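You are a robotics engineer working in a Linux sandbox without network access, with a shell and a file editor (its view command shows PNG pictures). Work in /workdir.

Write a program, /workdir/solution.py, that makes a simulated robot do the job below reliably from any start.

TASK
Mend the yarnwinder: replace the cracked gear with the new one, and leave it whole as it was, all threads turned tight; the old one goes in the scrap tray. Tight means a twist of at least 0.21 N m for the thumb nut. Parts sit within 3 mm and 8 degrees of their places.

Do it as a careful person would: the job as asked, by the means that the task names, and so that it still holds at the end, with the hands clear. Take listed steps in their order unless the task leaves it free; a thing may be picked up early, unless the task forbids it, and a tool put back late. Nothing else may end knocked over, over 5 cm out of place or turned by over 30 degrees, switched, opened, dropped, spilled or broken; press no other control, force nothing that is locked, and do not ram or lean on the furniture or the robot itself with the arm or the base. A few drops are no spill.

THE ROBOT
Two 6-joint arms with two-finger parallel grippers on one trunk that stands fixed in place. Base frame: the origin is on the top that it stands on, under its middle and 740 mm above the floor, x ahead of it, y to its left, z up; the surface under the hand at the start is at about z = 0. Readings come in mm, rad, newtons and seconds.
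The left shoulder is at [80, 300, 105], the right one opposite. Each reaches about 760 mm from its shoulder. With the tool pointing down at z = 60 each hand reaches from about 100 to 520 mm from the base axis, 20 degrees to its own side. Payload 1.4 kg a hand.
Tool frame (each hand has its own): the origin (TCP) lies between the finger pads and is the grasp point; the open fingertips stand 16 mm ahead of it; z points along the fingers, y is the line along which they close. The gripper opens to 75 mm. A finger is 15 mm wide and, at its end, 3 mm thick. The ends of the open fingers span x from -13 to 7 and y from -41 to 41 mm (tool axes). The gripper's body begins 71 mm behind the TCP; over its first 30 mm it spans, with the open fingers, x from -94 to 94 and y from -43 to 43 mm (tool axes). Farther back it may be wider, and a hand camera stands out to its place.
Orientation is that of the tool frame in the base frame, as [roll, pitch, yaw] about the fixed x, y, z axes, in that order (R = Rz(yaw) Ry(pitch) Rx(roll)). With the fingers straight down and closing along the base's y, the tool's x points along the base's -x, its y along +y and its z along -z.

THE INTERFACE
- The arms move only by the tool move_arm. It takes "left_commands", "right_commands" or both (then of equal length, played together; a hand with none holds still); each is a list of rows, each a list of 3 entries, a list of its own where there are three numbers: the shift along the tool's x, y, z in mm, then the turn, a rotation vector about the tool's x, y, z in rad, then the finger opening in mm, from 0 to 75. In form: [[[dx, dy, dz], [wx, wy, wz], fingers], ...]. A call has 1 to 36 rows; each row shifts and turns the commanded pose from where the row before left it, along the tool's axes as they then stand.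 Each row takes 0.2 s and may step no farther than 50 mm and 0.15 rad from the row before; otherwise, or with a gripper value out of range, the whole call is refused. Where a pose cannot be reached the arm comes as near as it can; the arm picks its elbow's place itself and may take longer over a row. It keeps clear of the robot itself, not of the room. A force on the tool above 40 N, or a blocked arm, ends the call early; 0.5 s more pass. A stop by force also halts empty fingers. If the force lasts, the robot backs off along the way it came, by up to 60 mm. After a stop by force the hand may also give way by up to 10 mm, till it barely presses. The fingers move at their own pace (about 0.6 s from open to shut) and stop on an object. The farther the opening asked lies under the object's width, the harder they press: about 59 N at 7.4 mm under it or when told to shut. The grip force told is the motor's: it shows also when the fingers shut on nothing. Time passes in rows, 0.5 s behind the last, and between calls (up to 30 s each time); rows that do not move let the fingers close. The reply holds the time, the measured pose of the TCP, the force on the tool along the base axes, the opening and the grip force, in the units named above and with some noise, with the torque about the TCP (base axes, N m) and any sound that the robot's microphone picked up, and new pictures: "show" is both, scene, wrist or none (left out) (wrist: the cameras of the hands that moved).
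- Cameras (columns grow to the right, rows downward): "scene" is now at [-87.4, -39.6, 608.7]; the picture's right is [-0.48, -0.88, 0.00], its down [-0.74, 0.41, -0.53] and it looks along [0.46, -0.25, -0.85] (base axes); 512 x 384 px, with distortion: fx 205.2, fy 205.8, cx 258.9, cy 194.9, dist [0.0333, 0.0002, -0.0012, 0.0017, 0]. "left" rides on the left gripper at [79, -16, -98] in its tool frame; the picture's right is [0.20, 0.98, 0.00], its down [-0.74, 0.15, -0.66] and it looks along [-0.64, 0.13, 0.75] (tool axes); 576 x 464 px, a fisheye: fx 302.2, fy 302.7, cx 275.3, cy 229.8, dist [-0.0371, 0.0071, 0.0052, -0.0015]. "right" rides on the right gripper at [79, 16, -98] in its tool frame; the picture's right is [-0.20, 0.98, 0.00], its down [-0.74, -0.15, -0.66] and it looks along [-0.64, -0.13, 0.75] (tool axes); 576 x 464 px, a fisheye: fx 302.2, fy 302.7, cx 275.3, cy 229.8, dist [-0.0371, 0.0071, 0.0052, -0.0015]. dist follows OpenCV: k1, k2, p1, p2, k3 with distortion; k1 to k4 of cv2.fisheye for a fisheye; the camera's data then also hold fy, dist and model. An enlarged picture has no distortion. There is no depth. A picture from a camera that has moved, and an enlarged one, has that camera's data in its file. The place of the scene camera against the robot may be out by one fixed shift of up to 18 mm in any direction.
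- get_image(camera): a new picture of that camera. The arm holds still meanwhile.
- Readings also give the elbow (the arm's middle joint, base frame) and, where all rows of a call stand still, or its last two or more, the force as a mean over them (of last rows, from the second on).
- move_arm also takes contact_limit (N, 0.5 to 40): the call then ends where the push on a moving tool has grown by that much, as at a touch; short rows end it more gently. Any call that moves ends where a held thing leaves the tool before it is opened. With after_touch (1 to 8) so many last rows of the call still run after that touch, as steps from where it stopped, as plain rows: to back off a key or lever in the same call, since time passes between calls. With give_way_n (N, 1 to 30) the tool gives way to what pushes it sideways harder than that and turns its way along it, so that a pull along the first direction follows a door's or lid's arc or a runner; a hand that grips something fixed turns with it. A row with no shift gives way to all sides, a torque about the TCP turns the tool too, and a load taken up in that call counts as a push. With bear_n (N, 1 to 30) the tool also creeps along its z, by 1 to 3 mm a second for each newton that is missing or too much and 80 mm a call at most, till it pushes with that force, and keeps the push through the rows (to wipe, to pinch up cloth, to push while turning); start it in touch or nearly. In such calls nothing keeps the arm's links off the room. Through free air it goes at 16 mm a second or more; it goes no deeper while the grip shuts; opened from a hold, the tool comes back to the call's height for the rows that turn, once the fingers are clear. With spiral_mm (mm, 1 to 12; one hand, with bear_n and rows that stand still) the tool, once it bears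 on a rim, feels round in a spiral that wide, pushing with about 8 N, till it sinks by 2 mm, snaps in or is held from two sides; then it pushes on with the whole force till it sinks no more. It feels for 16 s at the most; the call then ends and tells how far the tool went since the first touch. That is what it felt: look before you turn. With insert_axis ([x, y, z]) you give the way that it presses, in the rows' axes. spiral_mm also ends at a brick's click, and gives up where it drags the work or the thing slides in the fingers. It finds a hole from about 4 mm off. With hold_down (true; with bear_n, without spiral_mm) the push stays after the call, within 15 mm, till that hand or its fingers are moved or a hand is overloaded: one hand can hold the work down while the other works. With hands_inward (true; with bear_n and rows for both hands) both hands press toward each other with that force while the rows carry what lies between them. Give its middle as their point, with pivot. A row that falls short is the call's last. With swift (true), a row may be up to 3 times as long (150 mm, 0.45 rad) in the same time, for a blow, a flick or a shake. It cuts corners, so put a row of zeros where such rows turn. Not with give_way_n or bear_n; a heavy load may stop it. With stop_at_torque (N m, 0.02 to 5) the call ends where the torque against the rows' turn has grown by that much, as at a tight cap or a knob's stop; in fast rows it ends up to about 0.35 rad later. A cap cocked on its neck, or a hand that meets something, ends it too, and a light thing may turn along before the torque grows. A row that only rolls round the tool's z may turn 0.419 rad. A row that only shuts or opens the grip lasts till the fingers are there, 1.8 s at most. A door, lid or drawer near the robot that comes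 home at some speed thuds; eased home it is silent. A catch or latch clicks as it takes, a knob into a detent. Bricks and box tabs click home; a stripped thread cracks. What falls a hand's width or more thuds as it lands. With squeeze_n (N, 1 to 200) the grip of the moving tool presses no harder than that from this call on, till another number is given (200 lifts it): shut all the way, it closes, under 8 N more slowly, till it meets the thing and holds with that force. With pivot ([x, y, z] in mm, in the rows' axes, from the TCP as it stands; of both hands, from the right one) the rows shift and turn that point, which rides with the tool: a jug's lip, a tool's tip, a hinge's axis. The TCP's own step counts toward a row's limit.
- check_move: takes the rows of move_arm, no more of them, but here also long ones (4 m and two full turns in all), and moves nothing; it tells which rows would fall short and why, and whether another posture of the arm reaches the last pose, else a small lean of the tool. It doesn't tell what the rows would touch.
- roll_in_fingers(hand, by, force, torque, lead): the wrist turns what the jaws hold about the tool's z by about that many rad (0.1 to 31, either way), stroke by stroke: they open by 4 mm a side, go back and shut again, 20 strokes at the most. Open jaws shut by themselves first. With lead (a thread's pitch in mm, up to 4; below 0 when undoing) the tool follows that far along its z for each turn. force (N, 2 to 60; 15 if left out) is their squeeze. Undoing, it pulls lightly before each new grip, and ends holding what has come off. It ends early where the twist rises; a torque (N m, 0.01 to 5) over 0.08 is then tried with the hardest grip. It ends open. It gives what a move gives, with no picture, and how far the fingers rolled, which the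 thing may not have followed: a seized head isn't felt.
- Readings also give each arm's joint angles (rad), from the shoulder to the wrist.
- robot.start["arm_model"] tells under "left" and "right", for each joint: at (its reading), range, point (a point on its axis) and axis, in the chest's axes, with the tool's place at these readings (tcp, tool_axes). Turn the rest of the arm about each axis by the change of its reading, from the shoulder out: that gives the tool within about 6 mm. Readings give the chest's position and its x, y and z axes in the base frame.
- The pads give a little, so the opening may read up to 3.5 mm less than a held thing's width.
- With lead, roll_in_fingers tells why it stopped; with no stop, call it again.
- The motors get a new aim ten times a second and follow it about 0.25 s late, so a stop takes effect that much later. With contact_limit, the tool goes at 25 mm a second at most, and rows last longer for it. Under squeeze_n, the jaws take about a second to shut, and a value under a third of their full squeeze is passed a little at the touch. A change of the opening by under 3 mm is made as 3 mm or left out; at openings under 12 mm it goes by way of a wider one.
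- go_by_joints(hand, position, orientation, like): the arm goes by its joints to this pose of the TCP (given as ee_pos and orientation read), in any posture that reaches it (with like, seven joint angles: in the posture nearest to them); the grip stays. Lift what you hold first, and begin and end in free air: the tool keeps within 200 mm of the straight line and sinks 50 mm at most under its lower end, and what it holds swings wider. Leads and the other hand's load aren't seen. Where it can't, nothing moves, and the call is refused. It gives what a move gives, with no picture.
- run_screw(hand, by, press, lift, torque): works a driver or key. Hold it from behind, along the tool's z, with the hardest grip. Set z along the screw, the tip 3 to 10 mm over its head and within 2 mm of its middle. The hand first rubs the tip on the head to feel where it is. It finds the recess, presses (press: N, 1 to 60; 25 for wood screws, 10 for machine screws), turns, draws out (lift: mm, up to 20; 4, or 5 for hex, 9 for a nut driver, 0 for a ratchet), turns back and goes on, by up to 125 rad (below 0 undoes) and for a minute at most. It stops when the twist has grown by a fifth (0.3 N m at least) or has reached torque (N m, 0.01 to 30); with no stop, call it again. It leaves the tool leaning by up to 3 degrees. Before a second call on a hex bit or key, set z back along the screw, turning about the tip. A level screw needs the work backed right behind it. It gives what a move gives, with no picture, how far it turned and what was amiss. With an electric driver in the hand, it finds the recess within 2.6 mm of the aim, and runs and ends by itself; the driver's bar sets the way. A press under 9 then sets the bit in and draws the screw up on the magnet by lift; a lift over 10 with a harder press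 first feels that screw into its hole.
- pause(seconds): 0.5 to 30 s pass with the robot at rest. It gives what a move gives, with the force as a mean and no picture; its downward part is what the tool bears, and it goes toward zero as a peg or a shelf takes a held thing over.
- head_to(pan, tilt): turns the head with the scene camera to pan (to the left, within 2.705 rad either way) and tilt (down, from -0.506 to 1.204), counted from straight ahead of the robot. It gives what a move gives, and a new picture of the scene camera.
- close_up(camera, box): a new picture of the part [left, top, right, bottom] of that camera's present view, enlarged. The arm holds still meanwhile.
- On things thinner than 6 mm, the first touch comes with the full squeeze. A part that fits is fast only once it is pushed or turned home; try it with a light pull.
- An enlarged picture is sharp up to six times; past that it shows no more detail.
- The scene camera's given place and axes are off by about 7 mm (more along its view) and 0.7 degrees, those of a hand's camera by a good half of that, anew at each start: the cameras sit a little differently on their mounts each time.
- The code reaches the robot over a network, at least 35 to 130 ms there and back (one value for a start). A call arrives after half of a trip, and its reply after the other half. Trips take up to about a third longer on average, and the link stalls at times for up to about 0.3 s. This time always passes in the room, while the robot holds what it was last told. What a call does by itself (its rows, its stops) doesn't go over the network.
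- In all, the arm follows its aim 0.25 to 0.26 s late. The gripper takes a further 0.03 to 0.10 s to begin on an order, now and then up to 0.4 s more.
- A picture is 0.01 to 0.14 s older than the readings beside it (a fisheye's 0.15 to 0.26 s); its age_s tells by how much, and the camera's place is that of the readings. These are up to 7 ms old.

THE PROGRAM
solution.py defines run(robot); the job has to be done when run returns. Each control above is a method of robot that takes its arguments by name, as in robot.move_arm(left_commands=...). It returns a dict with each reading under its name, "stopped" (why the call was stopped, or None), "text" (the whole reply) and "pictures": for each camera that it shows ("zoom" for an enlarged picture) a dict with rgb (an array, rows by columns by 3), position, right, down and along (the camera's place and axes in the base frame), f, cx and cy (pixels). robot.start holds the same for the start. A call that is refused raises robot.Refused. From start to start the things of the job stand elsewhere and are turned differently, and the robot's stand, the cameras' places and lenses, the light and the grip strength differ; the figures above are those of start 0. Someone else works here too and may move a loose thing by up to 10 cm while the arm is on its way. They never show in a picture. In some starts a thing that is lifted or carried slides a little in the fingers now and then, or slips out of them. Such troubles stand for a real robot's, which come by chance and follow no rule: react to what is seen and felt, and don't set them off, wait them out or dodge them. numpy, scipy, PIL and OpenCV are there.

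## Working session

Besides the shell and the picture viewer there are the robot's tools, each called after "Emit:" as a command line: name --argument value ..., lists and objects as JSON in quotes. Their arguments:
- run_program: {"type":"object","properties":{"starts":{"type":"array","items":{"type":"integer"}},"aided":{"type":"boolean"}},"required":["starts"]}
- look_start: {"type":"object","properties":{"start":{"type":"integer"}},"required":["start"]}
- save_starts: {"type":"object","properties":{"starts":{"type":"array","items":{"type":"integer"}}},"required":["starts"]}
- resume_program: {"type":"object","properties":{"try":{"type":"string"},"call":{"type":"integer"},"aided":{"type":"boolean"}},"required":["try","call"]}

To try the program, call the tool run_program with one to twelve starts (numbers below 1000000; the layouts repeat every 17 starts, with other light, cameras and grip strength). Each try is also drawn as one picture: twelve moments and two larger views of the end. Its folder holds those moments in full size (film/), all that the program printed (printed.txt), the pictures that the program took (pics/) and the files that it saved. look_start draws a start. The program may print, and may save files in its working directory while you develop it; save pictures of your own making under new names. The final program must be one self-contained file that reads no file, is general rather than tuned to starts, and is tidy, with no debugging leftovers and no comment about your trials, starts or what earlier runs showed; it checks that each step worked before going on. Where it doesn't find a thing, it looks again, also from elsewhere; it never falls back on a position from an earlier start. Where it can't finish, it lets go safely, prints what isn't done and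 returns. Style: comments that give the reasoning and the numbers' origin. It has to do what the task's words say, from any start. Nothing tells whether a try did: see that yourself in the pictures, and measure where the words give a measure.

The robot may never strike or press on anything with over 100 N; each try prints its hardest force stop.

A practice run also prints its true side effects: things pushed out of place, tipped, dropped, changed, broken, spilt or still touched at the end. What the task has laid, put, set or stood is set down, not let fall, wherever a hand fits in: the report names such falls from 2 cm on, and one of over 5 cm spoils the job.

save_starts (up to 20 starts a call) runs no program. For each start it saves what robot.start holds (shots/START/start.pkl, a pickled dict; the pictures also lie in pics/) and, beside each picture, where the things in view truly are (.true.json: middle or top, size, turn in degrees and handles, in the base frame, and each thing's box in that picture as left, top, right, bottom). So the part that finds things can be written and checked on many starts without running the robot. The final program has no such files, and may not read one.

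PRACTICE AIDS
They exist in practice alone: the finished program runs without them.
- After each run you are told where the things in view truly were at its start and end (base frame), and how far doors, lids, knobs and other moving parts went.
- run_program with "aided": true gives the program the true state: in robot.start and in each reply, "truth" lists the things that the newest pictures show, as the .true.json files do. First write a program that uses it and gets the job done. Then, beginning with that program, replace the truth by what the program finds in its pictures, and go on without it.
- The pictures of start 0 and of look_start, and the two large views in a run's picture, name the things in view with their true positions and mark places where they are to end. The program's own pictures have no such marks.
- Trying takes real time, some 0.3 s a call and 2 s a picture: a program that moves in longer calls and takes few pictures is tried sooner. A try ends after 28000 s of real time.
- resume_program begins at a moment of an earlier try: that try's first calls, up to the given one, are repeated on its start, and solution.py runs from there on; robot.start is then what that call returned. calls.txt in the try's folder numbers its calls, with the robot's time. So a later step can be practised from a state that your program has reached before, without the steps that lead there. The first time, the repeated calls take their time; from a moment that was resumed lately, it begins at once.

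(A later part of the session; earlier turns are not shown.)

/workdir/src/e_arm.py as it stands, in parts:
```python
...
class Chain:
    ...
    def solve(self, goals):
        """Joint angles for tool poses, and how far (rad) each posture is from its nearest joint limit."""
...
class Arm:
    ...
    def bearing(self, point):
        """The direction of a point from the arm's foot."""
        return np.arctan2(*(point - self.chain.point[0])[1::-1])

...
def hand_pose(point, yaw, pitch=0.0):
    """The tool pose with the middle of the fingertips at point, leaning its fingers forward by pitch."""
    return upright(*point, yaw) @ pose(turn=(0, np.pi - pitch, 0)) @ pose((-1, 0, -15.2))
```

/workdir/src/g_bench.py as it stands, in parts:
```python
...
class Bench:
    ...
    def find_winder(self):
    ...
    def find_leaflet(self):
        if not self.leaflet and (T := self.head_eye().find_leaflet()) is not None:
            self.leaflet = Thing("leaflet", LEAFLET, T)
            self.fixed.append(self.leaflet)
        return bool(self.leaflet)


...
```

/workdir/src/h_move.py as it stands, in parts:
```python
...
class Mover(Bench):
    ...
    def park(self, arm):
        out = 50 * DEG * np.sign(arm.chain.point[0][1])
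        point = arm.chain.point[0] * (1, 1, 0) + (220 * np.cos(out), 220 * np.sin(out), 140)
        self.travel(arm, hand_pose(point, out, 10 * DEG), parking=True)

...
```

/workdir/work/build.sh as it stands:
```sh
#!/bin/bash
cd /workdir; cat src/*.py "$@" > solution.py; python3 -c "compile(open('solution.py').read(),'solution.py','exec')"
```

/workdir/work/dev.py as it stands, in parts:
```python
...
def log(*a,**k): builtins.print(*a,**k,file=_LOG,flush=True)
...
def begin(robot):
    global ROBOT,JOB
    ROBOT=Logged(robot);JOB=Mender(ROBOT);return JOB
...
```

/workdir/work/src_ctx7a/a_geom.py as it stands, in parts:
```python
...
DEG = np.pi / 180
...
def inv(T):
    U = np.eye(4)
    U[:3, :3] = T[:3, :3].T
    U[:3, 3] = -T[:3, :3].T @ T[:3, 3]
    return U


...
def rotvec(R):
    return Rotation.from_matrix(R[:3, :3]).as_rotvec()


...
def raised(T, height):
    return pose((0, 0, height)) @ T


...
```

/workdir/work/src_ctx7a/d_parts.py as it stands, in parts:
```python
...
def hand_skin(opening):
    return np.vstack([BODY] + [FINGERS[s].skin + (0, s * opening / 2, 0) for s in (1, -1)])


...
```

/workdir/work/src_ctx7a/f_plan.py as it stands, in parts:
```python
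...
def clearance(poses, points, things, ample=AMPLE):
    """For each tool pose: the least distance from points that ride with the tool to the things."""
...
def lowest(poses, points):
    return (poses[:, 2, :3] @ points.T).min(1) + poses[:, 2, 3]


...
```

```bash
cd /workdir; cat src/i_mend.py
```

```text
# ---------------------------------------------------------------- the repair

PITCH = 1.25  # of the studs' thread
THREAD = 7.5  # how far a nut rises before it is free
# With this lean the wrist is right over the fingertips, so turning about them leaves the big joints still.
NUT_LEAN = 12 * DEG
# The wrist's friction adds about 0.1 N m to the reading, so the first of these is twice the 0.21 N m that counts as
# tight. Where the fingers slip on the nut before that, one and a half times will do.
TIGHT = (0.53, 0.47, 0.42)
# Steps in degrees that try a hexagon's 60 degrees every 15 and then in between, and end where they began.
HEXAGON_TWISTS = [15, -30, 45, -8, -15, -15, -15, 23]
# A part that has fallen on its head takes five goes to be found and stood up again.
ATTEMPTS = 12


class Mender(Mover):
    """Takes the winder apart and puts it together again."""

    def survey(self):
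        """Finds all things, and sets the hands' cameras right. What an earlier go has found is kept."""
        if not self.parts:
            self.find_winder()
        self.find_leaflet()
        for arm in self.arms[::-1]:
            self.park(arm)
        for pan, tilt in HEAD_TURNS:
            if not self.find_leaflet():
                self.robot.head_to(pan=pan, tilt=tilt)
        middle = carry(self.base.pose, 40 * UP)
        for arm in self.arms[::-1]:
            self.calibrate(arm)
            if not any(self.watch(arm, middle, side) and self.calibrate(arm) and self.look(arm) for side in (0, 0.4, -0.4)):
                raise Trouble("the %s camera does not show the winder" % arm.side)
        old = self.parts["cracked gear"]
        new, tray = Part("new gear", NEW_GEAR, old.seat, old.width, old.low, old.entry), Thing("scrap tray", TRAY, self.base.pose)
        new.seated = False
        if new.name not in self.parts:
            self.hunt(new)
            self.parts[new.name] = new
        self.hunt(tray)
        self.tray = tray
        # The bar needs the largest place, so that is kept free from the start.
        bar = self.parts["bridge bar"]
        bar.spot = self.plan_aside(bar, gone=self.seated(CONE, CAP, CRANK, NUT))[2][0]

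    def take_off(self, part):
        if part in self.loose():
            return
        if part.shape is NUT and part.over_seat(part.pose):
            arm = self.unscrew(part)
            self.lift(arm)
            return self.set_aside(arm)
        arm, grasp, places = self.plan_aside(part)
        self.pick(arm, part, grasp)
        self.set_down(arm, places)

    def scrap(self, part):
        places = part.alike(raised(self.tray.pose, TRAY_FLOOR))
        arm = self.fetch(part, places)
        place = self.bring(arm, places, 40)
        if not self.look(arm, self.tray, spread((8, 8, 3), (1, 1, 4))):
            raise Lost(self.tray, "is not where it was")
        self.tray.pose = level(self.tray.pose)
        self.put_down(arm, upright(*self.tray.pose[:2, 3], TRAY_FLOOR, yaw_of(place)), TRAY_FLOOR)
        part.scrapped = True

    def put_on(self, part):
        if part.shape is not NUT:
            self.fit_on(part, 0.0)
        else:
            if not part.over_seat(part.pose) or (part.pose - part.seat)[2, 3] > THREAD + 2:
                self.fit_on(part, THREAD)
            self.screw_on(part)
        part.seated = True

    def fit_on(self, part, rests):
        """Brings a part from wherever it is onto its axle or studs, down to `rests` above its seat."""
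        arm = self.fetch(part, part.alike(part.seat))
        for _ in range(3):
            self.aim(arm, part)
            if self.lower(arm, part, rests):
                break
            self.lift(arm)
        else:
            raise Trouble("the %s does not go down to its seat" % part.name)
        if part.shape is CRANK:
            self.turn_home(arm, part)
        self.let_go(arm)
        part.pose = upright(*part.seat[:2, 3], part.seat[2, 3] + rests, yaw_of(part.pose))
        if not self.look(arm, part, spread((0.6, 0.6, 3), (1, 1, 0 if part.round else 2)), close=True) or not self.sits(part, rests):
            raise Lost(part, "does not sit on its seat")
        part.pose = level(part.pose, part.seat[2, 3] + rests)

    @staticmethod
    def sits(part, rests=0.0):
        """The task allows 3 mm and 8 degrees; the cameras are good to about 1 mm and 1 degree."""
        off = inv(raised(part.seat, rests)) @ part.pose
        return np.hypot(*off[:2, 3]) < 2.5 and abs(off[2, 3]) < 2.2 and tilt_of(off) < 5 * DEG

    # ------------------------------------------------------------ fitting parts

    def aim(self, arm, part):
        """Brings the held part right over its axle or studs."""
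        height = part.entry - part.seat[2, 3]
        over = raised(self.bring(arm, part.alike(part.seat), height + 10), height)
        if part.shape is BAR:
            self.look_past(arm, raised(over, 12))
        for height in (6, 3):
            planned = arm.tool @ arm.hold
            self.need_held(arm)
            over = over @ upright(yaw=part.round * yaw_of(inv(planned) @ part.pose))
            if Arm.length(over, part.pose) > 25:
                self.travel(arm, raised(over, 10) @ inv(arm.hold))
            arm.settle(raised(over, height) @ inv(arm.hold))

    def look_past(self, arm, over):
        """The bar hides the winder from the hand's camera, so it is held to one side for a look."""
        for x, y in ((-60, 0), (-45, 0), (-60, 40), (60, 80)):
            tool = over @ pose((x, y, 0)) @ inv(arm.hold)
            if self.rate(arm, arm.held.wide, tool[None], 0, self.things())[0] > 0 and clearance(
                    (tool @ arm.hold)[None], BAR.skin, self.things())[0] > 10:
                self.travel(arm, tool)
                self.look(arm)
                return self.travel(arm, over @ inv(arm.hold))

    @staticmethod
    def about_axis(arm, shift, twist):
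        """The command that shifts the held part and turns it about its own upright axis."""
        axis = (arm.read @ arm.hold)[:3, 3]
        return upright(*(axis + shift), twist) @ pose(-axis) @ arm.command

    def wiggle(self, arm, radius, twist):
        """Commands that circle twice round the present one and twist the held part to and fro."""
        angles = np.arange(1, 17) * FULL_TURN / 8
        sizes = np.minimum(1, np.minimum(angles, angles[-1] - angles) / 2)
        return [self.about_axis(arm, size * radius * np.array([np.cos(a), np.sin(a), 0]), size * twist * np.sin(a / 2))
                for a, size in zip(angles, sizes)]

    def lower(self, arm, part, rests):
        """Lowers the held part, and tells whether it is down to `rests` above its seat. Where it stands on a rim, on
        teeth or on a hexagon, it is wiggled, and if that does not help, eased off and turned on a little."""

        def left():
            self.check_hold(arm)
            return (arm.tool @ arm.hold - part.seat)[2, 3] - rests

        # No rim is less than 8 mm above a seat. The cap's press fit takes its last 5 mm.
        near = 6 if part.shape is CAP else 3
        twists = {BAR: [0, 0, 0], CRANK: HEXAGON_TWISTS, CONE: HEXAGON_TWISTS}.get(part.shape, [9, -18, 9])
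        for attempt, twist in enumerate(twists):
            before = np.inf
            while near < left() < before - 2:
                before = left()
                arm.shift([0, 0, -before - 3], 4, rest=0, contact_limit=5)
                if left() > near:
                    radius, angle = (2.5 + 1.5 * attempt, 1) if part.shape is BAR else (2 + attempt / 4, 12)
                    arm.bear(4, self.wiggle(arm, radius, angle * DEG))
            if left() <= near:
                # A push fit goes home under 25 N at the most.
                arm.bear(27 if part.shape is CAP else 5, rest=12 if part.shape is CAP else 4)
                # The arm gives by 1 mm for 3 N, and would spring forward on letting go.
                arm.shift([0, 0, max(0, arm.force[2] - 3) / 3], 4, rest=1)
                return True
            arm.shift([0, 0, 4], rest=0)
            arm.glide([self.about_axis(arm, 0, twist * DEG)], rest=0)
        return False

    def turn_home(self, arm, crank):
        """Turns the held crank, and the gears with it, till it points as it did."""
        for _ in range(3):
            self.need_held(arm)
            off = yaw_of(inv(crank.pose) @ crank.seat)
            if abs(off) < 2 * DEG:
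                return
            arm.glide([self.about_axis(arm, 0, off * share) for share in (0.5, 1)], rest=1)

    # ------------------------------------------------------------ the nuts

    def plan_strokes(self, nut):
        """The arm that can swing its hand farthest round the nut, and the ends of that swing."""
        best = (0,)
        for arm in self.arms:
            yaws = arm.bearing(nut.seat[:3, 3]) + np.arange(-105, 106, 5) * DEG
            tools = np.array([self.at_nut(nut, yaw, 0) for yaw in yaws])
            rating = self.rate(arm, nut.wide, tools, nut.rise(nut.seat), self.things(nut))
            for run in np.split(np.arange(len(yaws)), np.flatnonzero(rating < 22)):
                run = run[rating[run] >= 22]
                if len(run) > 8 and rating[run].sum() * (1 - 0.1 * arm.parked) > best[0]:
                    best = rating[run].sum() * (1 - 0.1 * arm.parked), arm, yaws[run[0]], yaws[run[-1]]
        if len(best) == 1:
            raise Trouble("no hand can turn the %s" % nut.name)
        return best[1:]

    @staticmethod
    def at_nut(nut, yaw, height):
        return upright(*nut.seat[:2, 3], nut.seat[2, 3] + height) @ nut.grasp(yaw, NUT_LEAN)

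    def swing(self, arm, nut, start, end, height, lead=0.0, pace=0.3):
        """Commands that turn the hand round the stud from one yaw to another, following the thread."""
        return [arm.reading_for(self.at_nut(nut, yaw, np.clip(height + lead * (yaw - start) / FULL_TURN, 0, THREAD)))
                for yaw in start + (end - start) * eased(abs(end - start) / pace)]

    def straddle(self, arm, nut, first, last, height):
        """Learns the hand's true place over the whole swing, then lowers the open fingers round the nut."""
        arm.opening = nut.wide
        self.travel(arm, self.at_nut(nut, last, 26))
        self.look(arm)
        for a, b in ((last, (first + last) / 2), ((first + last) / 2, first)):
            self.steer(arm, [self.at_nut(nut, yaw, 26) for yaw in np.linspace(a, b, 3)[1:]])
            self.look(arm)
        self.steer(arm, [self.at_nut(nut, first, height + 12)], 8)
        self.look(arm)
        self.steer(arm, [self.at_nut(nut, first, height)], 6)

    @staticmethod
    def stroke(arm, commands, **options):
        if not arm.send(commands, rest=1, swift=True, **options):
            raise Trouble("the %s arm was stopped at a nut: %s" % (arm.side, arm.reply["stopped"]))

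    def nut_height(self, arm, nut, height):
        """Measures how far the nut stands over its seat, where that is thought to be `height`."""
        nut.pose = raised(nut.seat, height)
        if not self.look(arm, nut, spread((0.5, 0.5, 2), (0.5, 0.5, 0)), close=True):
            raise Lost(nut, "is not on its stud")
        return (nut.pose - nut.seat)[2, 3]

    def unscrew(self, nut):
        """Undoes a nut, and ends holding it on top of its thread."""
        arm, first, last = self.plan_strokes(nut)
        risen = np.clip((nut.pose - nut.seat)[2, 3], 0, THREAD)
        self.straddle(arm, nut, first, last, risen)
        nut.seated = False
        while risen < 2 * THREAD:
            # 7 mm under its width, the fingers squeeze their hardest.
            self.stroke(arm, [nut.width - 7] + self.swing(arm, nut, first, last, risen, PITCH), squeeze_n=200)
            risen += PITCH * (last - first) / FULL_TURN
            nut.pose = raised(nut.seat, min(risen, THREAD))
            if risen > THREAD:
                # A nut that is still on its thread holds the soft arm back.
                hold, before = inv(arm.tool) @ nut.pose, arm.tool[2, 3]
                arm.shift([0, 0, 7], 4)
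                if arm.tool[2, 3] - before > 4:
                    arm.held, arm.hold = nut, hold
                    return arm
                arm.shift([0, 0, -7], 4, rest=0)
            self.stroke(arm, [nut.wide] + self.swing(arm, nut, last, first, risen))
        raise Trouble("the %s does not come off" % nut.name)

    def screw_on(self, nut):
        """Runs a nut down that stands on its stud, and tightens it."""
        arm, last, first = self.plan_strokes(nut)
        height, step = (nut.pose - nut.seat)[2, 3], PITCH * (first - last) / FULL_TURN
        self.straddle(arm, nut, first, last, height)
        torques = list(TIGHT)
        for count in range(int(3 * THREAD / step)):
            if height - step > 1.2:
                # The hand leads the nut by 1.5 mm, which presses it into the thread with about 4 N.
                self.stroke(arm, [nut.width - 7] + self.swing(arm, nut, first, last, height - 1.5, PITCH), squeeze_n=200)
            else:
                arm.grip(nut.width - 7, squeeze_n=200)
                if not arm.send(self.swing(arm, nut, first, last, height - 1, PITCH, 0.11), stop_at_torque=0.22):
                    if self.tighten(arm, torques[0]):
                        break
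                    torques = torques[1:] or torques
            height = max(0, height - step)
            self.stroke(arm, [nut.wide] + self.swing(arm, nut, hand_yaw(arm.tool), first, height))
            if count % 4 == 3:
                height = np.clip(self.nut_height(arm, nut, height), 0, THREAD)
        else:
            raise Trouble("the %s does not get tight" % nut.name)
        arm.grip(nut.wide)
        self.steer(arm, [self.at_nut(nut, hand_yaw(arm.tool), 26)], 10)
        if self.nut_height(arm, nut, 0) > 1.5:
            raise Trouble("the %s has jammed on its thread" % nut.name)
        nut.pose = nut.seat

    @staticmethod
    def tighten(arm, torque):
        """Twists on in small steps till the torque shows at rest; the wrist gives 1 degree for 0.12 N m."""
        for twist in [5] + [2] * 12:
            arm.shift([0, 0, 0, 0, 0, -twist * DEG], rest=3)
            if arm.moment[2] > torque:
                return True
        return False

    # ------------------------------------------------------------ the whole job

    def free_hands(self):
        """Sets down what is held, and raises the open hands."""
        for arm in self.arms:
            if arm.held:
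                self.lift(arm)
                self.set_aside(arm)
            if not arm.parked:
                arm.grip(min(75, max(arm.opening, arm.width + 12)))
                self.rise(arm, min(60, 135 - arm.tool[2, 3]))

    def recover(self):
        """Gets back to empty hands, with each part standing on the table or on its axle, in a known place."""
        self.free_hands()
        if self.tray and self.tray.lost:
            self.hunt(self.tray)
        for part in self.parts.values():
            if part.lost:
                self.find_again(part)
        for part in self.parts.values():
            if part in self.loose():
                if not self.best_arm(part, part.pose, part.pose[None]):
                    self.drag(part)
            elif not (part.seated or part.scrapped or part.over_seat(part.pose)):
                self.pick_up_fallen(part)

    def find_again(self, part):
        """Looks for a lost part on its axle, then lying anyhow near where it was, then all over the table."""
        part.seated, part.fallen, part.handle, was = False, True, part.usual, part.pose
        if np.linalg.norm((was - part.seat)[:2, 3]) < 25 and (arm := self.watcher(part.seat[:3, 3])):
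            for height in np.arange(part.seat[2, 3], part.entry + 6, 8):
                part.pose = upright(*part.seat[:2, 3], height, yaw_of(was))
                if self.look(arm, part, spread((1, 1, 3), (2, 2, 0 if part.round else 10)), close=True):
                    part.lost = False
                    return
        for side in (0, 0.8, -0.8):
            part.pose = level(was)
            if arm := self.watcher(carry(part.pose, 20 * UP), side):
                if self.spot_thing(self.hand_eye(arm), part, 70 + 60 * abs(side), flat=False) and self.confirm(part, side):
                    return
        for eye in self.eyes(was[:3, 3]):
            part.pose = level(was)
            if self.spot_thing(eye, part):
                part.lost = False
                return
            if self.spot_thing(eye, part, flat=False) and self.confirm(part, 0):
                return
        part.pose = level(was)
        raise Trouble("the %s is nowhere to be seen" % part.name)

    def confirm(self, part, side):
        """One view leaves a part's distance open, so it is checked from two more sides."""
        doubt = spread(6, 5)
        for turn in (0.6, -0.6):
            if self.inspect(part, doubt, side + turn):
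                part.lost, doubt = False, part.doubt + spread(1.5, 1)
        part.pose = part.at_rest(part.pose)
        return not part.lost

    def persist(self, step, *parts):
        """Does a step, and if that goes wrong, tidies up and tries again."""
        for arm in self.arms:
            arm.misses.clear()
        for attempt in range(ATTEMPTS):
            try:
                if attempt and self.parts:
                    self.recover()
                if self.tray:
                    self.review(self.head_eye())
                return step(*parts)
            except (Trouble, self.robot.Refused) as trouble:
                print("Setback: %s." % trouble)
        raise Trouble("a step has failed %d times" % ATTEMPTS)

    def point_crank(self, crank):
        """Fitting the cone may have turned the gears on."""
        if not crank.seated:
            self.put_on(crank)
        if not self.inspect(crank, spread(0.5, (0.5, 0.5, 10))):
            raise Trouble("the crank does not show on its seat")
        if abs(yaw_of(inv(crank.seat) @ crank.pose)) > 3 * DEG:
            plan = self.best_arm(crank, crank.pose, crank.seat[None])
            if not plan:
                raise Trouble("no hand can turn the crank")
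            self.reach_for(plan[0], crank, plan[1])
            self.close_on(plan[0], crank)
            self.turn_home(plan[0], crank)
            self.let_go(plan[0])

    def steps(self):
        """The leaflet's steps backward as far as the big gear, then forward again."""
        *others, old, new = self.parts.values()
        return ([("take off the " + p.name, self.take_off, p) for p in others] + [("scrap the cracked gear", self.scrap, old)]
                + [("put on the " + p.name, self.put_on, p) for p in [new] + others[::-1]]
                + [("turn the crank to where it pointed", self.point_crank, self.parts["crank"])])

    def leave(self):
        """Ends with both hands empty and out of the way, as far as that can be done."""
        for arm in self.arms:
            with suppress(Trouble, self.robot.Refused):
                if arm.held:
                    self.set_aside(arm)
            with suppress(Trouble, self.robot.Refused):
                if arm.held:
                    # Wherever it is, the part is lowered till it touches before it is let go.
                    arm.shift([0, 0, -(arm.tool @ arm.hold)[2, 3] - 10], 4, contact_limit=5)
                    self.let_go(arm)
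        with suppress(Trouble, self.robot.Refused):
            self.free_hands()
            for arm in self.arms:
                if not arm.parked:
                    self.park(arm)


def run(robot):
    job, to_do = Mender(robot), []
    try:
        job.persist(job.survey)
        to_do = job.steps()
        while to_do:
            job.persist(*to_do[0][1:])
            del to_do[0]
        print("The yarnwinder is mended.")
    except Trouble as trouble:
        print("Giving up, as %s. Not done: %s." % (trouble, "; ".join(step[0] for step in to_do) or "everything"))
    finally:
        job.leave()
```

```bash
cd /workdir; cat work/dev.py; echo ------; cat work/ex7.py; echo ------; cat work/ex10.py; echo ------; cat work/t16.py; echo -----; cat work/t18.py; echo -----; cat work/off.py; cat work/ed.py
```

```text
# ================= development harness
import pickle,sys,time,os,json,traceback
np.set_printoptions(precision=2,suppress=True,linewidth=200)
import builtins
_LOG=open('log.txt','w') if os.getcwd()!='/workdir' else open('/tmp/log.txt','w')
def log(*a,**k): builtins.print(*a,**k,file=_LOG,flush=True)
def print(*a): builtins.print('#%d'%ROBOT.calls,*a);log('PRINT',*a)
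U6=np.array([1,1,1,57.3,57.3,57.3]);LASTTRUTH=[];ROBOT=None;JOB=None;KEEP=True
class Logged:
    def __init__(s,robot,calls=0):
        s.r=robot;s.start=robot.start;s.Refused=robot.Refused;s.calls=calls;s.t=0
    def __getattr__(s,n):
        if n.startswith('__'): raise AttributeError(n)
        def f(**k):
            global LASTTRUTH
            s.calls+=1;r=getattr(s.r,n)(**k);s.t=r.get('t',s.t)
            if r.get('truth'): LASTTRUTH=r['truth']
            extra=[l for l in r['text'].split('\n') if l and 'changed by as much' not in l and not l.startswith(('left_','right_','chest','head','t:','left joints','right joints','truth','stops so far'))] if n not in('get_image','close_up') else []
            if extra: log('      [%d %s] %s'%(s.calls,n,' | '.join(extra)[:300]))
            return r
        return f
def report(arm,tag):
    log('   %-10s #%d t%.0f %s'%(tag,ROBOT.calls,ROBOT.t,arm.side[0]),arm.tool[:3,3].round(1),'yaw %.0f lean %.0f'%(hand_yaw(arm.tool)/DEG,np.arccos(-arm.tool[2,2])/DEG),'r-c',(gap(arm.read,arm.command)*U6).round(1),'F',arm.force.round(0),'Mz',arm.moment[2],'w',arm.width)
SHAPES={k:v for k,v in list(globals().items()) if isinstance(v,Shape)}
def sname(sh): return ([k for k,v in SHAPES.items() if v is sh] or ['finger'])[0]
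class Saver(pickle.Pickler):
    def persistent_id(s,o):
        if isinstance(o,Logged): return 'ROBOT'
        if isinstance(o,Shape): return sname(o)
        if isinstance(o,type) and globals().get(o.__name__) is o and o.__module__ in('<run_path>','__main__','builtins'): return o.__name__
class Loader(pickle.Unpickler):
    def persistent_load(s,n): return globals()[n]
def save(job,name):
    for a in job.arms: a.reply={k:v for k,v in a.reply.items() if k!='pictures'}
    Saver(open('ck_%s.pkl'%name,'wb')).dump((ROBOT.calls,job));log('== checkpoint',name,'call',ROBOT.calls,'t',ROBOT.t)
def load(robot,path):
    global ROBOT,JOB
    ROBOT=Logged(robot);ROBOT.calls,JOB=Loader(open(path,'rb')).load()
    for t in JOB.fixed+[JOB.tray]+list(JOB.parts.values()):
        for k,v in dict(small=t.shape in(CAP,NUT),fallen=False,lost=False,doubt=None,trail=[],scrapped=t.shape is OLD_GEAR and 2<t.pose[2,3]<6).items(): t.__dict__.setdefault(k,v)
    for t in JOB.parts.values():
        if 'handle' not in t.__dict__: t.handle=t.usual=(0,t.low,t.__dict__['width'])
    for a in JOB.arms: a.__dict__.setdefault('misses',[])
    JOB.__dict__.setdefault('leaflet',JOB.fixed[-1])
    return JOB
def begin(robot):
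    global ROBOT,JOB
    ROBOT=Logged(robot);JOB=Mender(ROBOT);return JOB
def packed(p): return dict(rgb=cv2.imencode('.jpg',p.rgb.astype(np.uint8),[1,97,cv2.IMWRITE_JPEG_SAMPLING_FACTOR,cv2.IMWRITE_JPEG_SAMPLING_FACTOR_444])[1],f=p.f[0],fy=p.f[1],cx=p.centre[0],cy=p.centre[1],model=p.model,dist=p.dist,position=p.read[:3,3],right=p.read[:3,0],down=p.read[:3,1],along=p.read[:3,2])
_refine=Fit.refine;NFIT=[0]
def refine(s,*a,**k):
    _refine(s,*a,**k);NFIT[0]+=1;log('      fit%d %s q%.2f len%d'%(NFIT[0],'+'.join(sname(g[0]) for g in s.group),s.quality,s.length),(s.step*U6).round(1))
    if KEEP and (s.quality<0.72 or KEEP==2): Saver(open('fit_%04d.pkl'%NFIT[0],'wb')).dump(dict(pics=[packed(p) for p in s.pictures],group=s.group if sname(s.group[0][0])!='finger' else [],others=[o for o in s.others if sname(o[0])!='finger'],fingers=[T for sh,T in s.group+s.others if sname(sh)=='finger'],about=s.about,doubt=s.doubt,step=s.step,call=ROBOT.calls))
    return s
Fit.refine=refine
def trace(cls,name,after):
    f=getattr(cls,name);static=isinstance(cls.__dict__[name],staticmethod)
    def g(*a,**k):
        r=f(*a,**k);after(r,*a,**k);return r
    setattr(cls,name,staticmethod(g) if static else g)
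OFFSET=np.zeros(3)
def tru(part,T=None):
    T=part.pose if T is None else T
    if hasattr(JOB,'truthW'): T=JOB.truthW@inv(JOB.base.pose)@T
    out=[(np.linalg.norm(np.array(t['centre'])-T[:3,3]),t) for t in LASTTRUTH if t['name']==('thumb nut' if 'nut' in part.name else part.name)]
    if not out: return ()
    t=min(out,key=lambda x:x[0])[1];c=carry(T,(part.shape.corners.max(0)+part.shape.corners.min(0))/2)
    return 'est-true',(c-t['centre']).round(1),'yaw %.1f/%.0f tilt %.1f/%d'%(yaw_of(T)/DEG,wrap((t['yaw']+90)*DEG)/DEG,tilt_of(T)/DEG,t['tilt'])
def _fw(r,s):
    t=[t for t in s.robot.start.get('truth',[]) if t['name']=='bridge bar']
    if t: s.truthW=upright(*t[0]['centre'][:2]);log('winder error',gap(s.base.pose,s.truthW)*U6)
trace(Bench,'find_winder',_fw)
trace(Bench,'locate',lambda r,s,arm,pics,part,*a,**k:log('      #%d %s %s'%(ROBOT.calls,part.name,'at' if r else 'NOT at'),part.pose[:3,3].round(1),*tru(part)))
trace(Bench,'spot_thing',lambda r,s,eye,part,*a,**k:(r or not a) and log('      #%d spot %s by %s: %s'%(ROBOT.calls,part.name,eye.name,r),part.pose[:3,3].round(1),*tru(part)))
trace(Bench,'review',lambda r,*a:r and print('moved'))
def _held(arm,tag):
    report(arm,tag)
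    if arm.held: log('         above seat %.1f'%(arm.tool@arm.hold-arm.held.seat)[2,3],*tru(arm.held,arm.tool@arm.hold))
trace(Arm,'bear',lambda r,s,*a,**k:_held(s,'bear'))
trace(Arm,'shift',lambda r,s,*a,**k:_held(s,'touch') if 'contact_limit' in k else report(s,'twist') if k.get('rest')==3 else None)
for _n in ('travel','reach_for','close_on','lift'): trace(Mover,_n,lambda r,s,arm,*a,_n=_n,**k:report(arm,_n))
for _n in ('straddle','aim','turn_home'): trace(Mender,_n,lambda r,s,arm,*a,_n=_n,**k:report(arm,_n))
trace(Mender,'plan_strokes',lambda r,*a:log('   strokes',r[0].side,round(r[1]/DEG),round(r[2]/DEG)))
trace(Mender,'stroke',lambda r,arm,*a,**k:report(arm,'stroke') if k else None)
_recover=Mender.recover
def recover(s):
    for a in s.arms:
        if not a.parked: report(a,'TROUBLE')
    for t in s.things():
        if t.lost: log('   LOST',t.name,'at',t.pose[:3,3].round())
    save(s,'t%d'%ROBOT.calls);return _recover(s)
Mender.recover=recover
trace(Mender,'find_again',lambda r,s,part:log('   FOUND',part.name,part.pose[:3,3].round(1),*tru(part)))
def guarded(f):
    def run(robot):
        try: f(robot)
        except Exception as e: log(traceback.format_exc());print('FAILED',repr(e)[:300])
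    return run
def do_steps(job,first=0,last=99):
    for k,(text,step,part) in list(enumerate(job.steps()))[first:last]:
        log('=====',k,text);job.persist(step,part);save(job,'%02d'%(k+1))
------
_persist=Mender.persist;NSTEP=[0]
def persist(s,step,*parts):
    log('=====',NSTEP[0],step.__name__,*[p.name for p in parts]);_persist(s,step,*parts);save(s,'%02d'%NSTEP[0]);NSTEP[0]+=1
Mender.persist=persist
_run=run
@guarded
def run(robot):
    global ROBOT,JOB
    ROBOT=Logged(robot);init=Mender.__init__
    def remember(s,r):
        global JOB
        JOB=s;init(s,r)
    Mender.__init__=remember
    _run(ROBOT);save(JOB,'end')
------
@guarded
def run(robot):
    job=begin(robot);job.find_winder();job.find_leaflet()
    for arm in job.arms[::-1]: job.park(arm)
    arm=job.arms[0];out=[]
    via=hand_pose((230,-40,130),50*DEG,20*DEG)
    rng=np.random.default_rng(0)
    for k in range(700):
        p=np.array([rng.uniform(50,200),rng.uniform(-120,300),rng.choice([3,40,80,120])])
        yaw=arm.bearing(p)+rng.uniform(-115,115)*DEG;lean=rng.choice([0,10,20,30])*DEG
        T=hand_pose(p,yaw,lean)
        q,room=arm.chain.solve(T)
        if room[0]<0.04: continue
        rows=[];c=arm.command
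        for G in (via,T):
            s=inv(c)@G;rows.append([s[:3,3].tolist(),rotvec(s).tolist(),40.0]);c=G
        try: r=robot.check_move(right_commands=rows)
        except robot.Refused as e: log('refused',e);continue
        if len(out)<6: log(r['text'][:600])
        out.append((T,q[0],r['text']))
    pickle.dump((out,job.arms[1].q,job.arms[1].read),open('map.pkl','wb'))
------
exec(open('/workdir/work/off.py').read())
import re
out,ql,rl=pickle.load(open('/workdir/runs/027_start24/map.pkl','rb'))
job=ck('026_start24','03');arm=job.arms[0]
T=np.array([o[0] for o in out]);q=np.array([o[1] for o in out]);txt=[o[2] for o in out]
body=np.array(["robot's body" in t for t in txt]);oth=np.array(["other arm" in t for t in txt])
room=clearance(T,hand_skin(40),[job.fixed[0]],200.)
_,_,links=arm.chain.forward(q)
J=np.stack([ (l[:,:3,:3]@p)+l[:,:3,3] for l,p in zip(links,arm.chain.point)],1)
say(arm.chain.point)
for k in np.argsort(-room):
    if (body[k] or oth[k]) and room[k]>-5: say('B' if body[k] else 'O',T[k,:3,3].round(),'yaw %d lean %d'%(hand_yaw(T[k])/DEG,np.arccos(-T[k,2,2])/DEG+.5),'room %.0f'%room[k],re.findall(r'short by ([\d.]+)',txt[k]),J[k,2].round(),J[k,3].round(),J[k,4].round())
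say('ok with small room',np.sort(room[~body&~oth])[:30].round())
say()
d4=np.linalg.norm(J[:,4,:2]-(60,300),axis=1);d3=np.linalg.norm(J[:,3,:2]-(60,300),axis=1)
seg=J[:,2,None]+(J[:,4]-J[:,2])[:,None]*np.linspace(0,1,10)[:,None];dp=np.linalg.norm(seg[...,:2]-(10,0),axis=2).min(1)
for k in np.argsort(d4)[:60]:
    if room[k]>0: say('B' if body[k] else 'O' if oth[k] else '.','d4 %.0f z4 %.0f d3 %.0f dp %.0f room %.0f'%(d4[k],J[k,4,2],d3[k],dp[k],room[k]))
say()
for k in np.argsort(dp)[:70]:
    if room[k]>0: say('B' if body[k] else 'O' if oth[k] else '.','d4 %.0f z4 %.0f d3 %.0f dp %.0f room %.0f'%(d4[k],J[k,4,2],d3[k],dp[k],room[k]),T[k,:3,3].round())
-----
exec(open('/workdir/work/off.py').read())
job=ck('028_start34','t334');part=job.parts['cracked gear'];T2=part.pose.copy()
job0=ck('028_start34','t312');T1=job0.parts['cracked gear'].pose.copy();T1[0,3]+=40
for T in (T1,T2):
    for g in part.handles():
        tools=T@g
        k=tools[:,2,2]<-np.cos(55*DEG);n=len(g);g,tools=g[k],tools[k]
        for arm in job.arms:
            r=job.rate(arm,part.wide,tools,30,job.things(part))
            pts=hand_skin(part.wide);room=clearance(tools,pts,job.things(part));lo=lowest(tools,pts);lb=lowest(tools,BODY)
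            j=arm.chain.solve(tools)[1];sw=np.abs(wrap(hand_yaw(tools)-arm.bearing(T[:3,3])))/DEG
            good=(room>3)&(lo>-2)&(lb>8)
            say(part.handle,arm.side,n,len(g),'clear',good.sum(),'joints',(good&(j>0.04)).sum(),'swing',(good&(j>0.04)&(sw<115)).sum(),'rated',(r>0).sum(),[(int(np.arccos(-g[i,2,2])/DEG),int(np.arccos(-tools[i,2,2])/DEG),int(r[i])) for i in np.argsort(-r)[:5] if r[i]>0])
-----
"""offline helper: exec current src + dev harness, load checkpoints"""
import sys,glob,time,os
os.chdir('/workdir')
for _f in sorted(glob.glob('/workdir/src/[a-w]_*.py'))+['/workdir/work/dev.py']: exec(compile(open(_f).read(),_f,'exec'))
say=builtins.print
class R: Refused=Exception;start={}
def ck(run,k): return load(R(),f'/workdir/runs/{run}/ck_{k}.pkl')
def _p(f): return '/workdir/'+f if '/' in f else '/workdir/src/'+f+'.py'
def sub(f,a,b,n=1):
    f=_p(f);s=open(f).read();assert s.count(a)>=1,(f,a);open(f,'w').write(s.replace(a,b) if n==0 else s.replace(a,b,n))
def between(f,a,b,new):
    f=_p(f);s=open(f).read();i=s.index(a);j=s.index(b,i) if b else len(s);open(f,'w').write(s[:i]+new+s[j:])
```

```bash
cd /workdir; cat work/droplib.py; echo ------; cat work/ex8.py; echo ------; cat work/dry.py; ls runs | tail -30; cat work/lg.sh
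```

```text
def drop(job,name,where,yaw=None,tilt=0,height=25):
    """dev only: let a part fall at a place"""
    part=job.parts[name];log('===== DROP',name,where,tilt);t0=ROBOT.t
    best=(0,);things=job.things(part)
    grasps=part.grasps(np.array([30 if tilt>45 else 10])*DEG)
    for arm in job.arms:
        r=job.rate(arm,part.wide,part.pose@grasps,40,things)
        for k in np.argsort(-r)[:4]:
            if r[k]<=0: break
            g=grasps[k];rest=pose(turn=tilt*DEG*g[:3,1])
            places=standing(np.array([[*where,0.]]),np.arange(0,360,20)*DEG if yaw is None else [yaw*DEG])
            places=raised(lowered(places,carry(rest,part.shape.skin),[(t.shape,t.pose) for t in things if t.shape not in(STAND,LEAFLET)])@rest,height)
            v=job.rate(arm,part.wide,places@g,5,things)
            if min(v.max(),r[k])>best[0]: best=min(v.max(),r[k]),arm,g,places[v.argmax()]
    if len(best)==1: print('cannot stage',name);return
    _,arm,g,place=best
    job.pick(arm,part,g);job.travel(arm,place@inv(arm.hold));arm.grip(part.wide+10);arm.grip(0)
    try: job.check_hold(arm)
    except Lost: pass
    arm.picture();log('   TRUTH',[(t['centre'],t['tilt']) for t in LASTTRUTH if t['name']==('thumb nut' if 'nut' in name else name)])
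    for k in range(4):
        try: job.recover();print(name,'recovered in %.0f s'%(ROBOT.t-t0),*tru(part));return
        except Trouble as e: print('  setback',e)
    print(name,'NOT RECOVERED');raise Trouble('drop test')
------
KEEP=2
@guarded
def run(robot):
    job=load(robot,'/workdir/runs/019_start15/ck_07.pkl');P=job.parts;W=job.base.pose
    at=lambda x,y:carry(W,(x,y,0))[:2]
    drop(job,'axle cap',P['axle cap'].pose[:2,3],tilt=62,height=5)
    drop(job,'crank',P['crank'].pose[:2,3],tilt=55,height=10)
    drop(job,'yarn cone',at(-75,-130),height=20)
    drop(job,'bridge bar',at(-62,-10),yaw=0,height=25)
------
"""dry.py STARTS : planning only, with a perfect fake robot"""
exec(open('/workdir/work/off.py').read())
import json
def print(*a): OUT.append(' '.join(map(str,a))[:110])
def log(*a,**k): pass
def save(*a): pass
def fsend(self,commands,rest=2,**o):
    for T in commands:
        if np.ndim(T): self.command=T.copy()
        elif T is not None: self.opening=T
    CLOCK[0]+=0.2*(len(commands)+rest)+0.6
    q,room=self.chain.solve(self.command)
    if room[0]<-0.02: OUT.append('LIMIT %s %.2f %s'%(self.side,room[0],traceback.extract_stack()[-4].name))
    self.travel+=self.length(self.command,self.read);self.read=self.command.copy();self.q=q[0];self.reply=dict(stopped=None,text='')
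    self.width=self.opening if self.opening else WID[0];self.force=np.zeros(3)
    return 'stop_at_torque' not in o
Arm.send=fsend;WID=[0];Part.fills=lambda s,o:True
class Dry(Mender):
    def look(s,*a,**k): return True
    def look_at_held(s,arm,close=True): arm.held.pose=arm.tool@arm.hold;return True
    def head_eye(s): pass
    def review(s,e): return False
    def check_table(s,a): pass
    def check_hold(s,a): pass
    def nut_height(s,arm,nut,h): return h
    def tighten(s,arm,t): return True
    def lower(s,arm,part,rests): arm.shift([0,0,part.seat[2,3]+rests-(arm.tool@arm.hold)[2,3]]);return True
    def travel(s,arm,goal,parking=False):
        if arm.held: CARRY.append((arm.held.name,arm.side[0]))
        t=time.time();Mender.travel(s,arm,goal,parking);TT.append(time.time()-t)
def setup(n,seed):
    r=R();r.start=pickle.load(open(f'shots/{n}/start.pkl','rb'));t=json.load(open(glob.glob(f'shots/{n}/pics/*scene.true.json')[0]));t=t if isinstance(t,list) else t['things']
    tr={x['name']:x for f in glob.glob(f'shots/{n}/pics/*.true.json') for x in (lambda t:t if isinstance(t,list) else t['things'])(json.load(open(f)))}
    global ROBOT,JOB
    ROBOT=Logged(r);job=JOB=Dry(ROBOT);rng=np.random.default_rng(seed*100+n);off=np.r_[rng.normal(0,10,2),0]
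    W=upright(*(np.array(tr['bridge bar']['centre'])+off)[:2]);job.lay_out(W)
    L=tr['leaflet'];yaw=(L['yaw']+90)*DEG;job.fixed.append(Thing('leaflet',LEAFLET,upright(*(np.array(L['centre'])+off)[:2],0,yaw)@pose((-96,0,0))@LEAN))
    job.tray=Thing('scrap tray',TRAY,W@upright(40,-370));old=job.parts['cracked gear']
    new=Part('new gear',NEW_GEAR,old.seat,old.width,old.low,old.entry);new.seated=False;new.pose=upright(*(np.array(NEW[n])+off[:2]));job.parts[new.name]=new
    for a in job.arms:
        q=a.chain.solve(hand_pose(W[:3,3]+70*UP,a.bearing(W[:3,3]),0.2))[0][0];T,J,_=a.chain.forward(q[None])
        a.drift.add(q,0,J[0]@rng.normal(0,1.8*DEG,6)*[.5,.5,.5,1,1,1]+np.r_[off,0,0,0],spread(0.3,0.1))
    return job
NEW=[(169,28),(86,111),(224,122),(360,94),(317,194),(411,258),(214,111),(165,120),(325,143),(193,217),(91,-135),(238,146),(282,-3),(126,46),(234,170),(377,291),(350,274)]
if __name__=='__main__':
  seed=int(sys.argv[1])
  for n in map(int,sys.argv[2:]):
    OUT=[];CLOCK=[0];CARRY=[];TT=[];t0=time.time();job=setup(n,seed);spots=[]
    try:
        for a in job.arms[::-1]: job.park(a)
        bar=job.parts['bridge bar'];bar.spot=job.plan_aside(bar,gone=job.seated(CONE,CAP,CRANK,NUT))[2][0]
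        for k,(text,step,part) in enumerate(job.steps()):
            job.persist(step,part)
            if k<7: spots.append('%s%s(%d,%d%s)'%(part.name.split()[-1][:4],CARRY[-1][1].upper(),*carry(inv(job.base.pose),part.pose[:3,3])[:2],'' if part.round else ',%d'%(yaw_of(part.pose)/DEG)))
    except Trouble as e: OUT.append('FAILED '+str(e))
    say(n,' '.join(spots),'carries',len(CARRY),'sim %.0f cpu %.0f route %.0f'%(CLOCK[0],time.time()-t0,sum(TT)),OUT,flush=True)
022_start15
023_start17
023_start18
023_start19
023_start21
023_start23
023_start24
023_start26
023_start27
023_start28
023_start29
023_start30
023_start33
024_start18
025_start15
026_start24
026_start34
026_start37
026_start39
026_start42
026_start43
026_start44
026_start45
026_start46
026_start48
026_start49
026_start53
027_start24
028_start34
029_start34
#!/bin/bash
# lg.sh RUN FROMPATTERN N [grep -v pattern]
sed -n "/$2/,\$p" /workdir/runs/$1/log.txt | grep -v -E "${4:-XXXX}" | sed -E 's/r-c \[0\. 0\. 0\. 0\. 0\. 0\.\] //; s/ +/ /g; s/\[ /[/g' | cut -c1-170 | head -$3
```

```bash
cd /workdir; grep -v -E "fit[0-9]+ " runs/029_start34/log.txt | sed -E 's/ +/ /g; s/\[ /[/g' | cut -c1-260 | tail -70
```

```text
 travel #330 t608 l [206.4 -129.2 145.4] yaw -114 lean 30 r-c [0.2 -0.7 1.2 -0.3 -0.2 -0. ] F [-4. 6. -4.] Mz 0.05 w 75.0
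 #332 cracked gear at [170.3 -248.3 36.4] est-true [0.1 -1.2 -1.7] yaw -142.6/131 tilt 120.1/120
 FOUND cracked gear [170.3 -248.3 36.4] est-true [0.1 -1.2 -1.7] yaw -142.6/131 tilt 120.1/120
 travel #333 t616 l [202.8 465.3 152.6] yaw 49 lean 9 r-c [1. -0.8 -1.1 -0.2 0.2 -0.5] F [-2. -2. -2.] Mz -0.06 w 75.0
 travel #334 t620 r [167.1 -247.2 97.1] yaw -49 lean 1 r-c [-0.2 -1.1 0.1 -0.2 -0. 0.2] F [1. 0. 2.] Mz 0.06 w 12.0
 #335 cracked gear at [170.8 -247. 36.9] est-true [0.2 0.3 -0.6] yaw -143.9/131 tilt 119.0/120
 touch #338 t626 r [168.2 -243.3 50.9] yaw -50 lean 2 r-c [0.2 0.5 0.3 0.1 -0.1 -0.1] F [0. -0. 1.] Mz -0.06 w 0.0
 bear #339 t630 r [147.1 -208.8 33.9] yaw -49 lean 2 r-c [0. 0. 0. 0. 0. 0.] F [2. -1. 2.] Mz 0.03 w 0.0
PRINT Setback: the cracked gear had to be drawn into the open.
 TROUBLE #340 t633 r [148.4 -207.9 72.6] yaw -49 lean 2 r-c [0.5 0.4 -0.6 0. -0.1 -0.1] F [-1. -1. -2.] Mz 0.06 w 0.0
 LOST cracked gear at [151. -212. 37.]
== checkpoint t340 call 340 t 632.9
 travel #343 t642 r [198.1 -468.8 154.8] yaw -51 lean 9 r-c [-0.9 -0.6 -0.1 0.1 0.4 -0.3] F [-1. 3. -2.] Mz -0.05 w 12.0
 travel #344 t648 l [165.1 -112.3 147.9] yaw -99 lean 20 r-c [2. 0.1 -0.6 -0.1 -0. 0.4] F [-2. 6. -4.] Mz 0.03 w 75.0
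 travel #350 t655 l [150.3 -110.1 146.1] yaw -95 lean 19 r-c [0.1 0.8 -1.5 0.4 0.1 -0.3] F [2. -7. 3.] Mz -0.05 w 75.0
 travel #356 t662 l [217.8 -110.5 131.4] yaw -125 lean 30 r-c [1.1 -0.3 0.5 -0. -0.2 0.3] F [-4. 7. -3.] Mz 0.05 w 75.0
 #368 spot cracked gear by scene: False [150.8 -212.3 0. ] est-true [44. -26.8 10. ] yaw -143.9/143 tilt 0.0/120
 #377 spot cracked gear by scene: True [127.9 -199.6 41.5] est-true [-3.9 2. 7.6] yaw -131.5/143 tilt 111.7/120
 travel #378 t674 l [144.8 -99.6 165.7] yaw -109 lean 20 r-c [0.1 -0.9 -0.6 -0.2 0.1 -0.3] F [0. -0. -2.] Mz -0.09 w 75.0
 #380 cracked gear at [126.9 -211.8 27.1] est-true [-2.3 -7. -7. ] yaw -144.3/143 tilt 112.2/120
 travel #381 t678 l [160.3 -112.9 155.1] yaw -117 lean 20 r-c [0.4 0.3 0.9 -0.1 -0.1 0.3] F [-2. 7. -4.] Mz 0.05 w 75.0
 #383 cracked gear NOT at [126.9 -211.8 27.1] est-true [-2.3 -7. -7. ] yaw -144.3/143 tilt 112.2/120
 FOUND cracked gear [126.9 -211.8 27.1] est-true [-2.3 -7. -7. ] yaw -144.3/143 tilt 112.2/120
 travel #384 t686 l [201.9 465.3 155.6] yaw 49 lean 10 r-c [0.6 -0.8 0.1 -0.1 0.1 -0.4] F [-2. -2. -3.] Mz -0.06 w 75.0
 [385 move_arm] stopped in row 34 (right hand): the arm was blocked (arm near the robot's body); the commanded pose is now the measured one
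PRINT Setback: the right arm did not get there: stopped in row 34 (right hand): the arm was blocked (arm near the robot's body); the commanded pose is now the measured one.
 TROUBLE #385 t694 r [167.3 -229.5 89.2] yaw 105 lean 10 r-c [0. 0. 0. 0. 0. 0.] F [-1. 0. -2.] Mz -0.05 w 74.6
== checkpoint t385 call 385 t 694.3
 [388 move_arm] right hand out of reach, approached as far as the arm can: row 14 (row 14: the arm would meet the robot's body; short by 4.0 mm and 0.035 rad)
PRINT Setback: the right arm did not get there: out of reach.
 TROUBLE #388 t703 r [119.9 -184.7 86.5] yaw 129 lean 17 r-c [0. 0. 0. 0. 0. 0.] F [2. 1. 2.] Mz 0.05 w 74.6
== checkpoint t388 call 388 t 702.8
 [391 move_arm] right hand out of reach, approached as far as the arm can: row 3 (row 3: the arm would meet the robot's body; short by 12.0 mm and 0.052 rad)
PRINT Setback: the right arm did not get there: out of reach.
 TROUBLE #391 t709 r [106.7 -182.8 107.4] yaw 133 lean 14 r-c [0. 0. 0. 0. 0. 0.] F [2. 1. 1.] Mz 0.11 w 74.6
== checkpoint t391 call 391 t 708.7
 [394 move_arm] right hand out of reach, approached as far as the arm can: row 2 (row 2: the arm would meet the robot's body; short by 6.0 mm and 0.035 rad)
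PRINT Setback: the right arm did not get there: out of reach.
 TROUBLE #394 t714 r [105.3 -182.8 112.9] yaw 134 lean 11 r-c [0. 0. 0. 0. 0. 0.] F [1. -0. 1.] Mz 0.02 w 74.6
== checkpoint t394 call 394 t 713.8
 [397 move_arm] right hand out of reach, approached as far as the arm can: row 3 (row 3: the arm would meet the robot's body; short by 14.0 mm and 0.087 rad)
PRINT Setback: the right arm did not get there: out of reach.
 TROUBLE #397 t719 r [104.4 -181.8 104.8] yaw 134 lean 6 r-c [0. 0. 0. 0. 0. 0.] F [1. -1. 2.] Mz 0.07 w 74.6
== checkpoint t397 call 397 t 718.9
 [400 move_arm] right hand out of reach, approached as far as the arm can: row 3 (row 3: the arm would meet the robot's body; short by 15.0 mm and 0.07 rad)
PRINT Setback: the right arm did not get there: out of reach.
 TROUBLE #400 t724 r [101.4 -181.5 94.5] yaw 135 lean 7 r-c [0. 0. 0. 0. 0. 0.] F [2. -0. 1.] Mz 0.03 w 74.6
== checkpoint t400 call 400 t 724.5
 [403 move_arm] right hand out of reach, approached as far as the arm can: row 3 (row 3: the arm would meet the robot's body; short by 5.0 mm and 0.017 rad)
PRINT Setback: the right arm did not get there: out of reach.
 TROUBLE #403 t730 r [99.1 -181.5 73.2] yaw 136 lean 13 r-c [0. 0. 0. 0. 0. 0.] F [0. 0. 2.] Mz 0.05 w 74.6
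== checkpoint t403 call 403 t 730.1
 [406 move_arm] right hand out of reach, approached as far as the arm can: row 3 (row 3: the arm would meet the robot's body; short by 7.0 mm and 0.0 rad)
PRINT Setback: the right arm did not get there: out of reach.
 TROUBLE #406 t736 r [98.8 -181.1 72.9] yaw 136 lean 14 r-c [0. 0. 0. 0. 0. 0.] F [1. -1. 1.] Mz 0.04 w 74.6
== checkpoint t406 call 406 t 736.1
 [409 move_arm] right hand out of reach, approached as far as the arm can: row 3 (row 3: the arm would meet the robot's body; short by 5.0 mm and 0.0 rad)
PRINT Setback: the right arm did not get there: out of reach.
Traceback (most recent call last):
 File "solution.py", line 2370, in run
 try: f(robot)
 ~^^^^^^^
 File "solution.py", line 2384, in run
 log('=====',k,text);job.persist(again,part);save(job,'%02d'%k)
 ~~~~~~~~~~~^^^^^^^^^^^^
 File "solution.py", line 2219, in persist
 raise Trouble("a step has failed %d times" % ATTEMPTS)
<run_path>.Trouble: a step has failed 12 times

PRINT FAILED Trouble('a step has failed 12 times')
```

```bash
cd /workdir; cat > work/ex11.py <<'E'
@guarded
def run(robot):
    job=begin(robot);job.find_winder();job.find_leaflet()
    for arm in job.arms[::-1]: job.park(arm)
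    arm=job.arms[0];out=[]
    via=hand_pose((260,-330,130),0,20*DEG)
    rng=np.random.default_rng(0)
    while len(out)<900:
        r,b=rng.uniform(70,230),rng.uniform(-100,100)*DEG
        p=np.array([60+r*np.cos(b),-300+r*np.sin(b),rng.choice([3,20,40,80,120])])
        yaw=arm.bearing(p)+rng.uniform(-115,115)*DEG;lean=rng.choice([-50,-40,-30,-20,-10,0,10,20,30,40,50])*DEG
        T=hand_pose(p,yaw,lean)
        q,room=arm.chain.solve(T)
        if room[0]<0.04 or clearance(T[None],hand_skin(40),[job.fixed[0]])[0]<-10 or lowest(T[None],hand_skin(40))[0]<-5: continue
        rows=[];c=arm.command
        for G in (via,raised(T,10),T):
            s=inv(c)@G;rows.append([s[:3,3].tolist(),rotvec(s).tolist(),40.0]);c=G
        try: r=robot.check_move(right_commands=rows)
        except robot.Refused as e: log('refused',e);continue
        if len(out)<6: log(r['text'][:600])
        out.append((T,q[0],r['text']))
    pickle.dump((out,job.arms[1].q,job.arms[1].read),open('map.pkl','wb'))
E
work/build.sh work/dev.py work/ex11.py
```

```text
(no output)
```

Emit:
run_program --starts '[34]'

```text
start 34: the program ran to its end; ended at 127 s after 905 calls; force stops 0; side effects: none; picture: runs/030_start34/film.png
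truly, at the start (base frame, mm): new gear middle [169.0, 28.0, 32.0], turned -160.0 degrees; double gear middle [270.0, -130.0, 38.0], turned -90.0 degrees; bridge bar middle [270.0, -130.0, 62.0], turned -90.0 degrees; crank middle [253.0, -78.0, 91.0], turned -90.0 degrees; yarn cone middle [270.0, -175.0, 112.0], turned -90.0 degrees; thumb nut middle [270.0, -5.0, 74.0], turned -90.0 degrees; thumb nut middle [270.0, -255.0, 74.0], turned -90.0 degrees; axle cap middle [270.0, -78.0, 93.0], turned -90.0 degrees; cracked gear middle [270.0, -78.0, 52.0], turned -90.0 degrees; scrap top [310.0, -500.0, 4.0], turned -90.0 degrees; scrap tray middle [310.0, -500.0, 14.0], turned -90.0 degrees; leaflet middle [471.0, -117.0, 133.0], turned -99.0 degrees
truly, at the end (base frame, mm): new gear middle [169.0, 28.0, 32.0], turned -160.0 degrees; double gear middle [270.0, -130.0, 38.0], turned -90.0 degrees; bridge bar middle [270.0, -130.0, 62.0], turned -90.0 degrees; crank middle [253.0, -78.0, 91.0], turned -90.0 degrees; yarn cone middle [270.0, -175.0, 112.0], turned -90.0 degrees; thumb nut middle [270.0, -5.0, 74.0], turned -90.0 degrees; thumb nut middle [270.0, -255.0, 74.0], turned -90.0 degrees; axle cap middle [270.0, -78.0, 93.0], turned -90.0 degrees; cracked gear middle [270.0, -78.0, 52.0], turned -90.0 degrees; scrap top [310.0, -500.0, 4.0], turned -90.0 degrees; scrap tray middle [310.0, -500.0, 14.0], turned -90.0 degrees
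```

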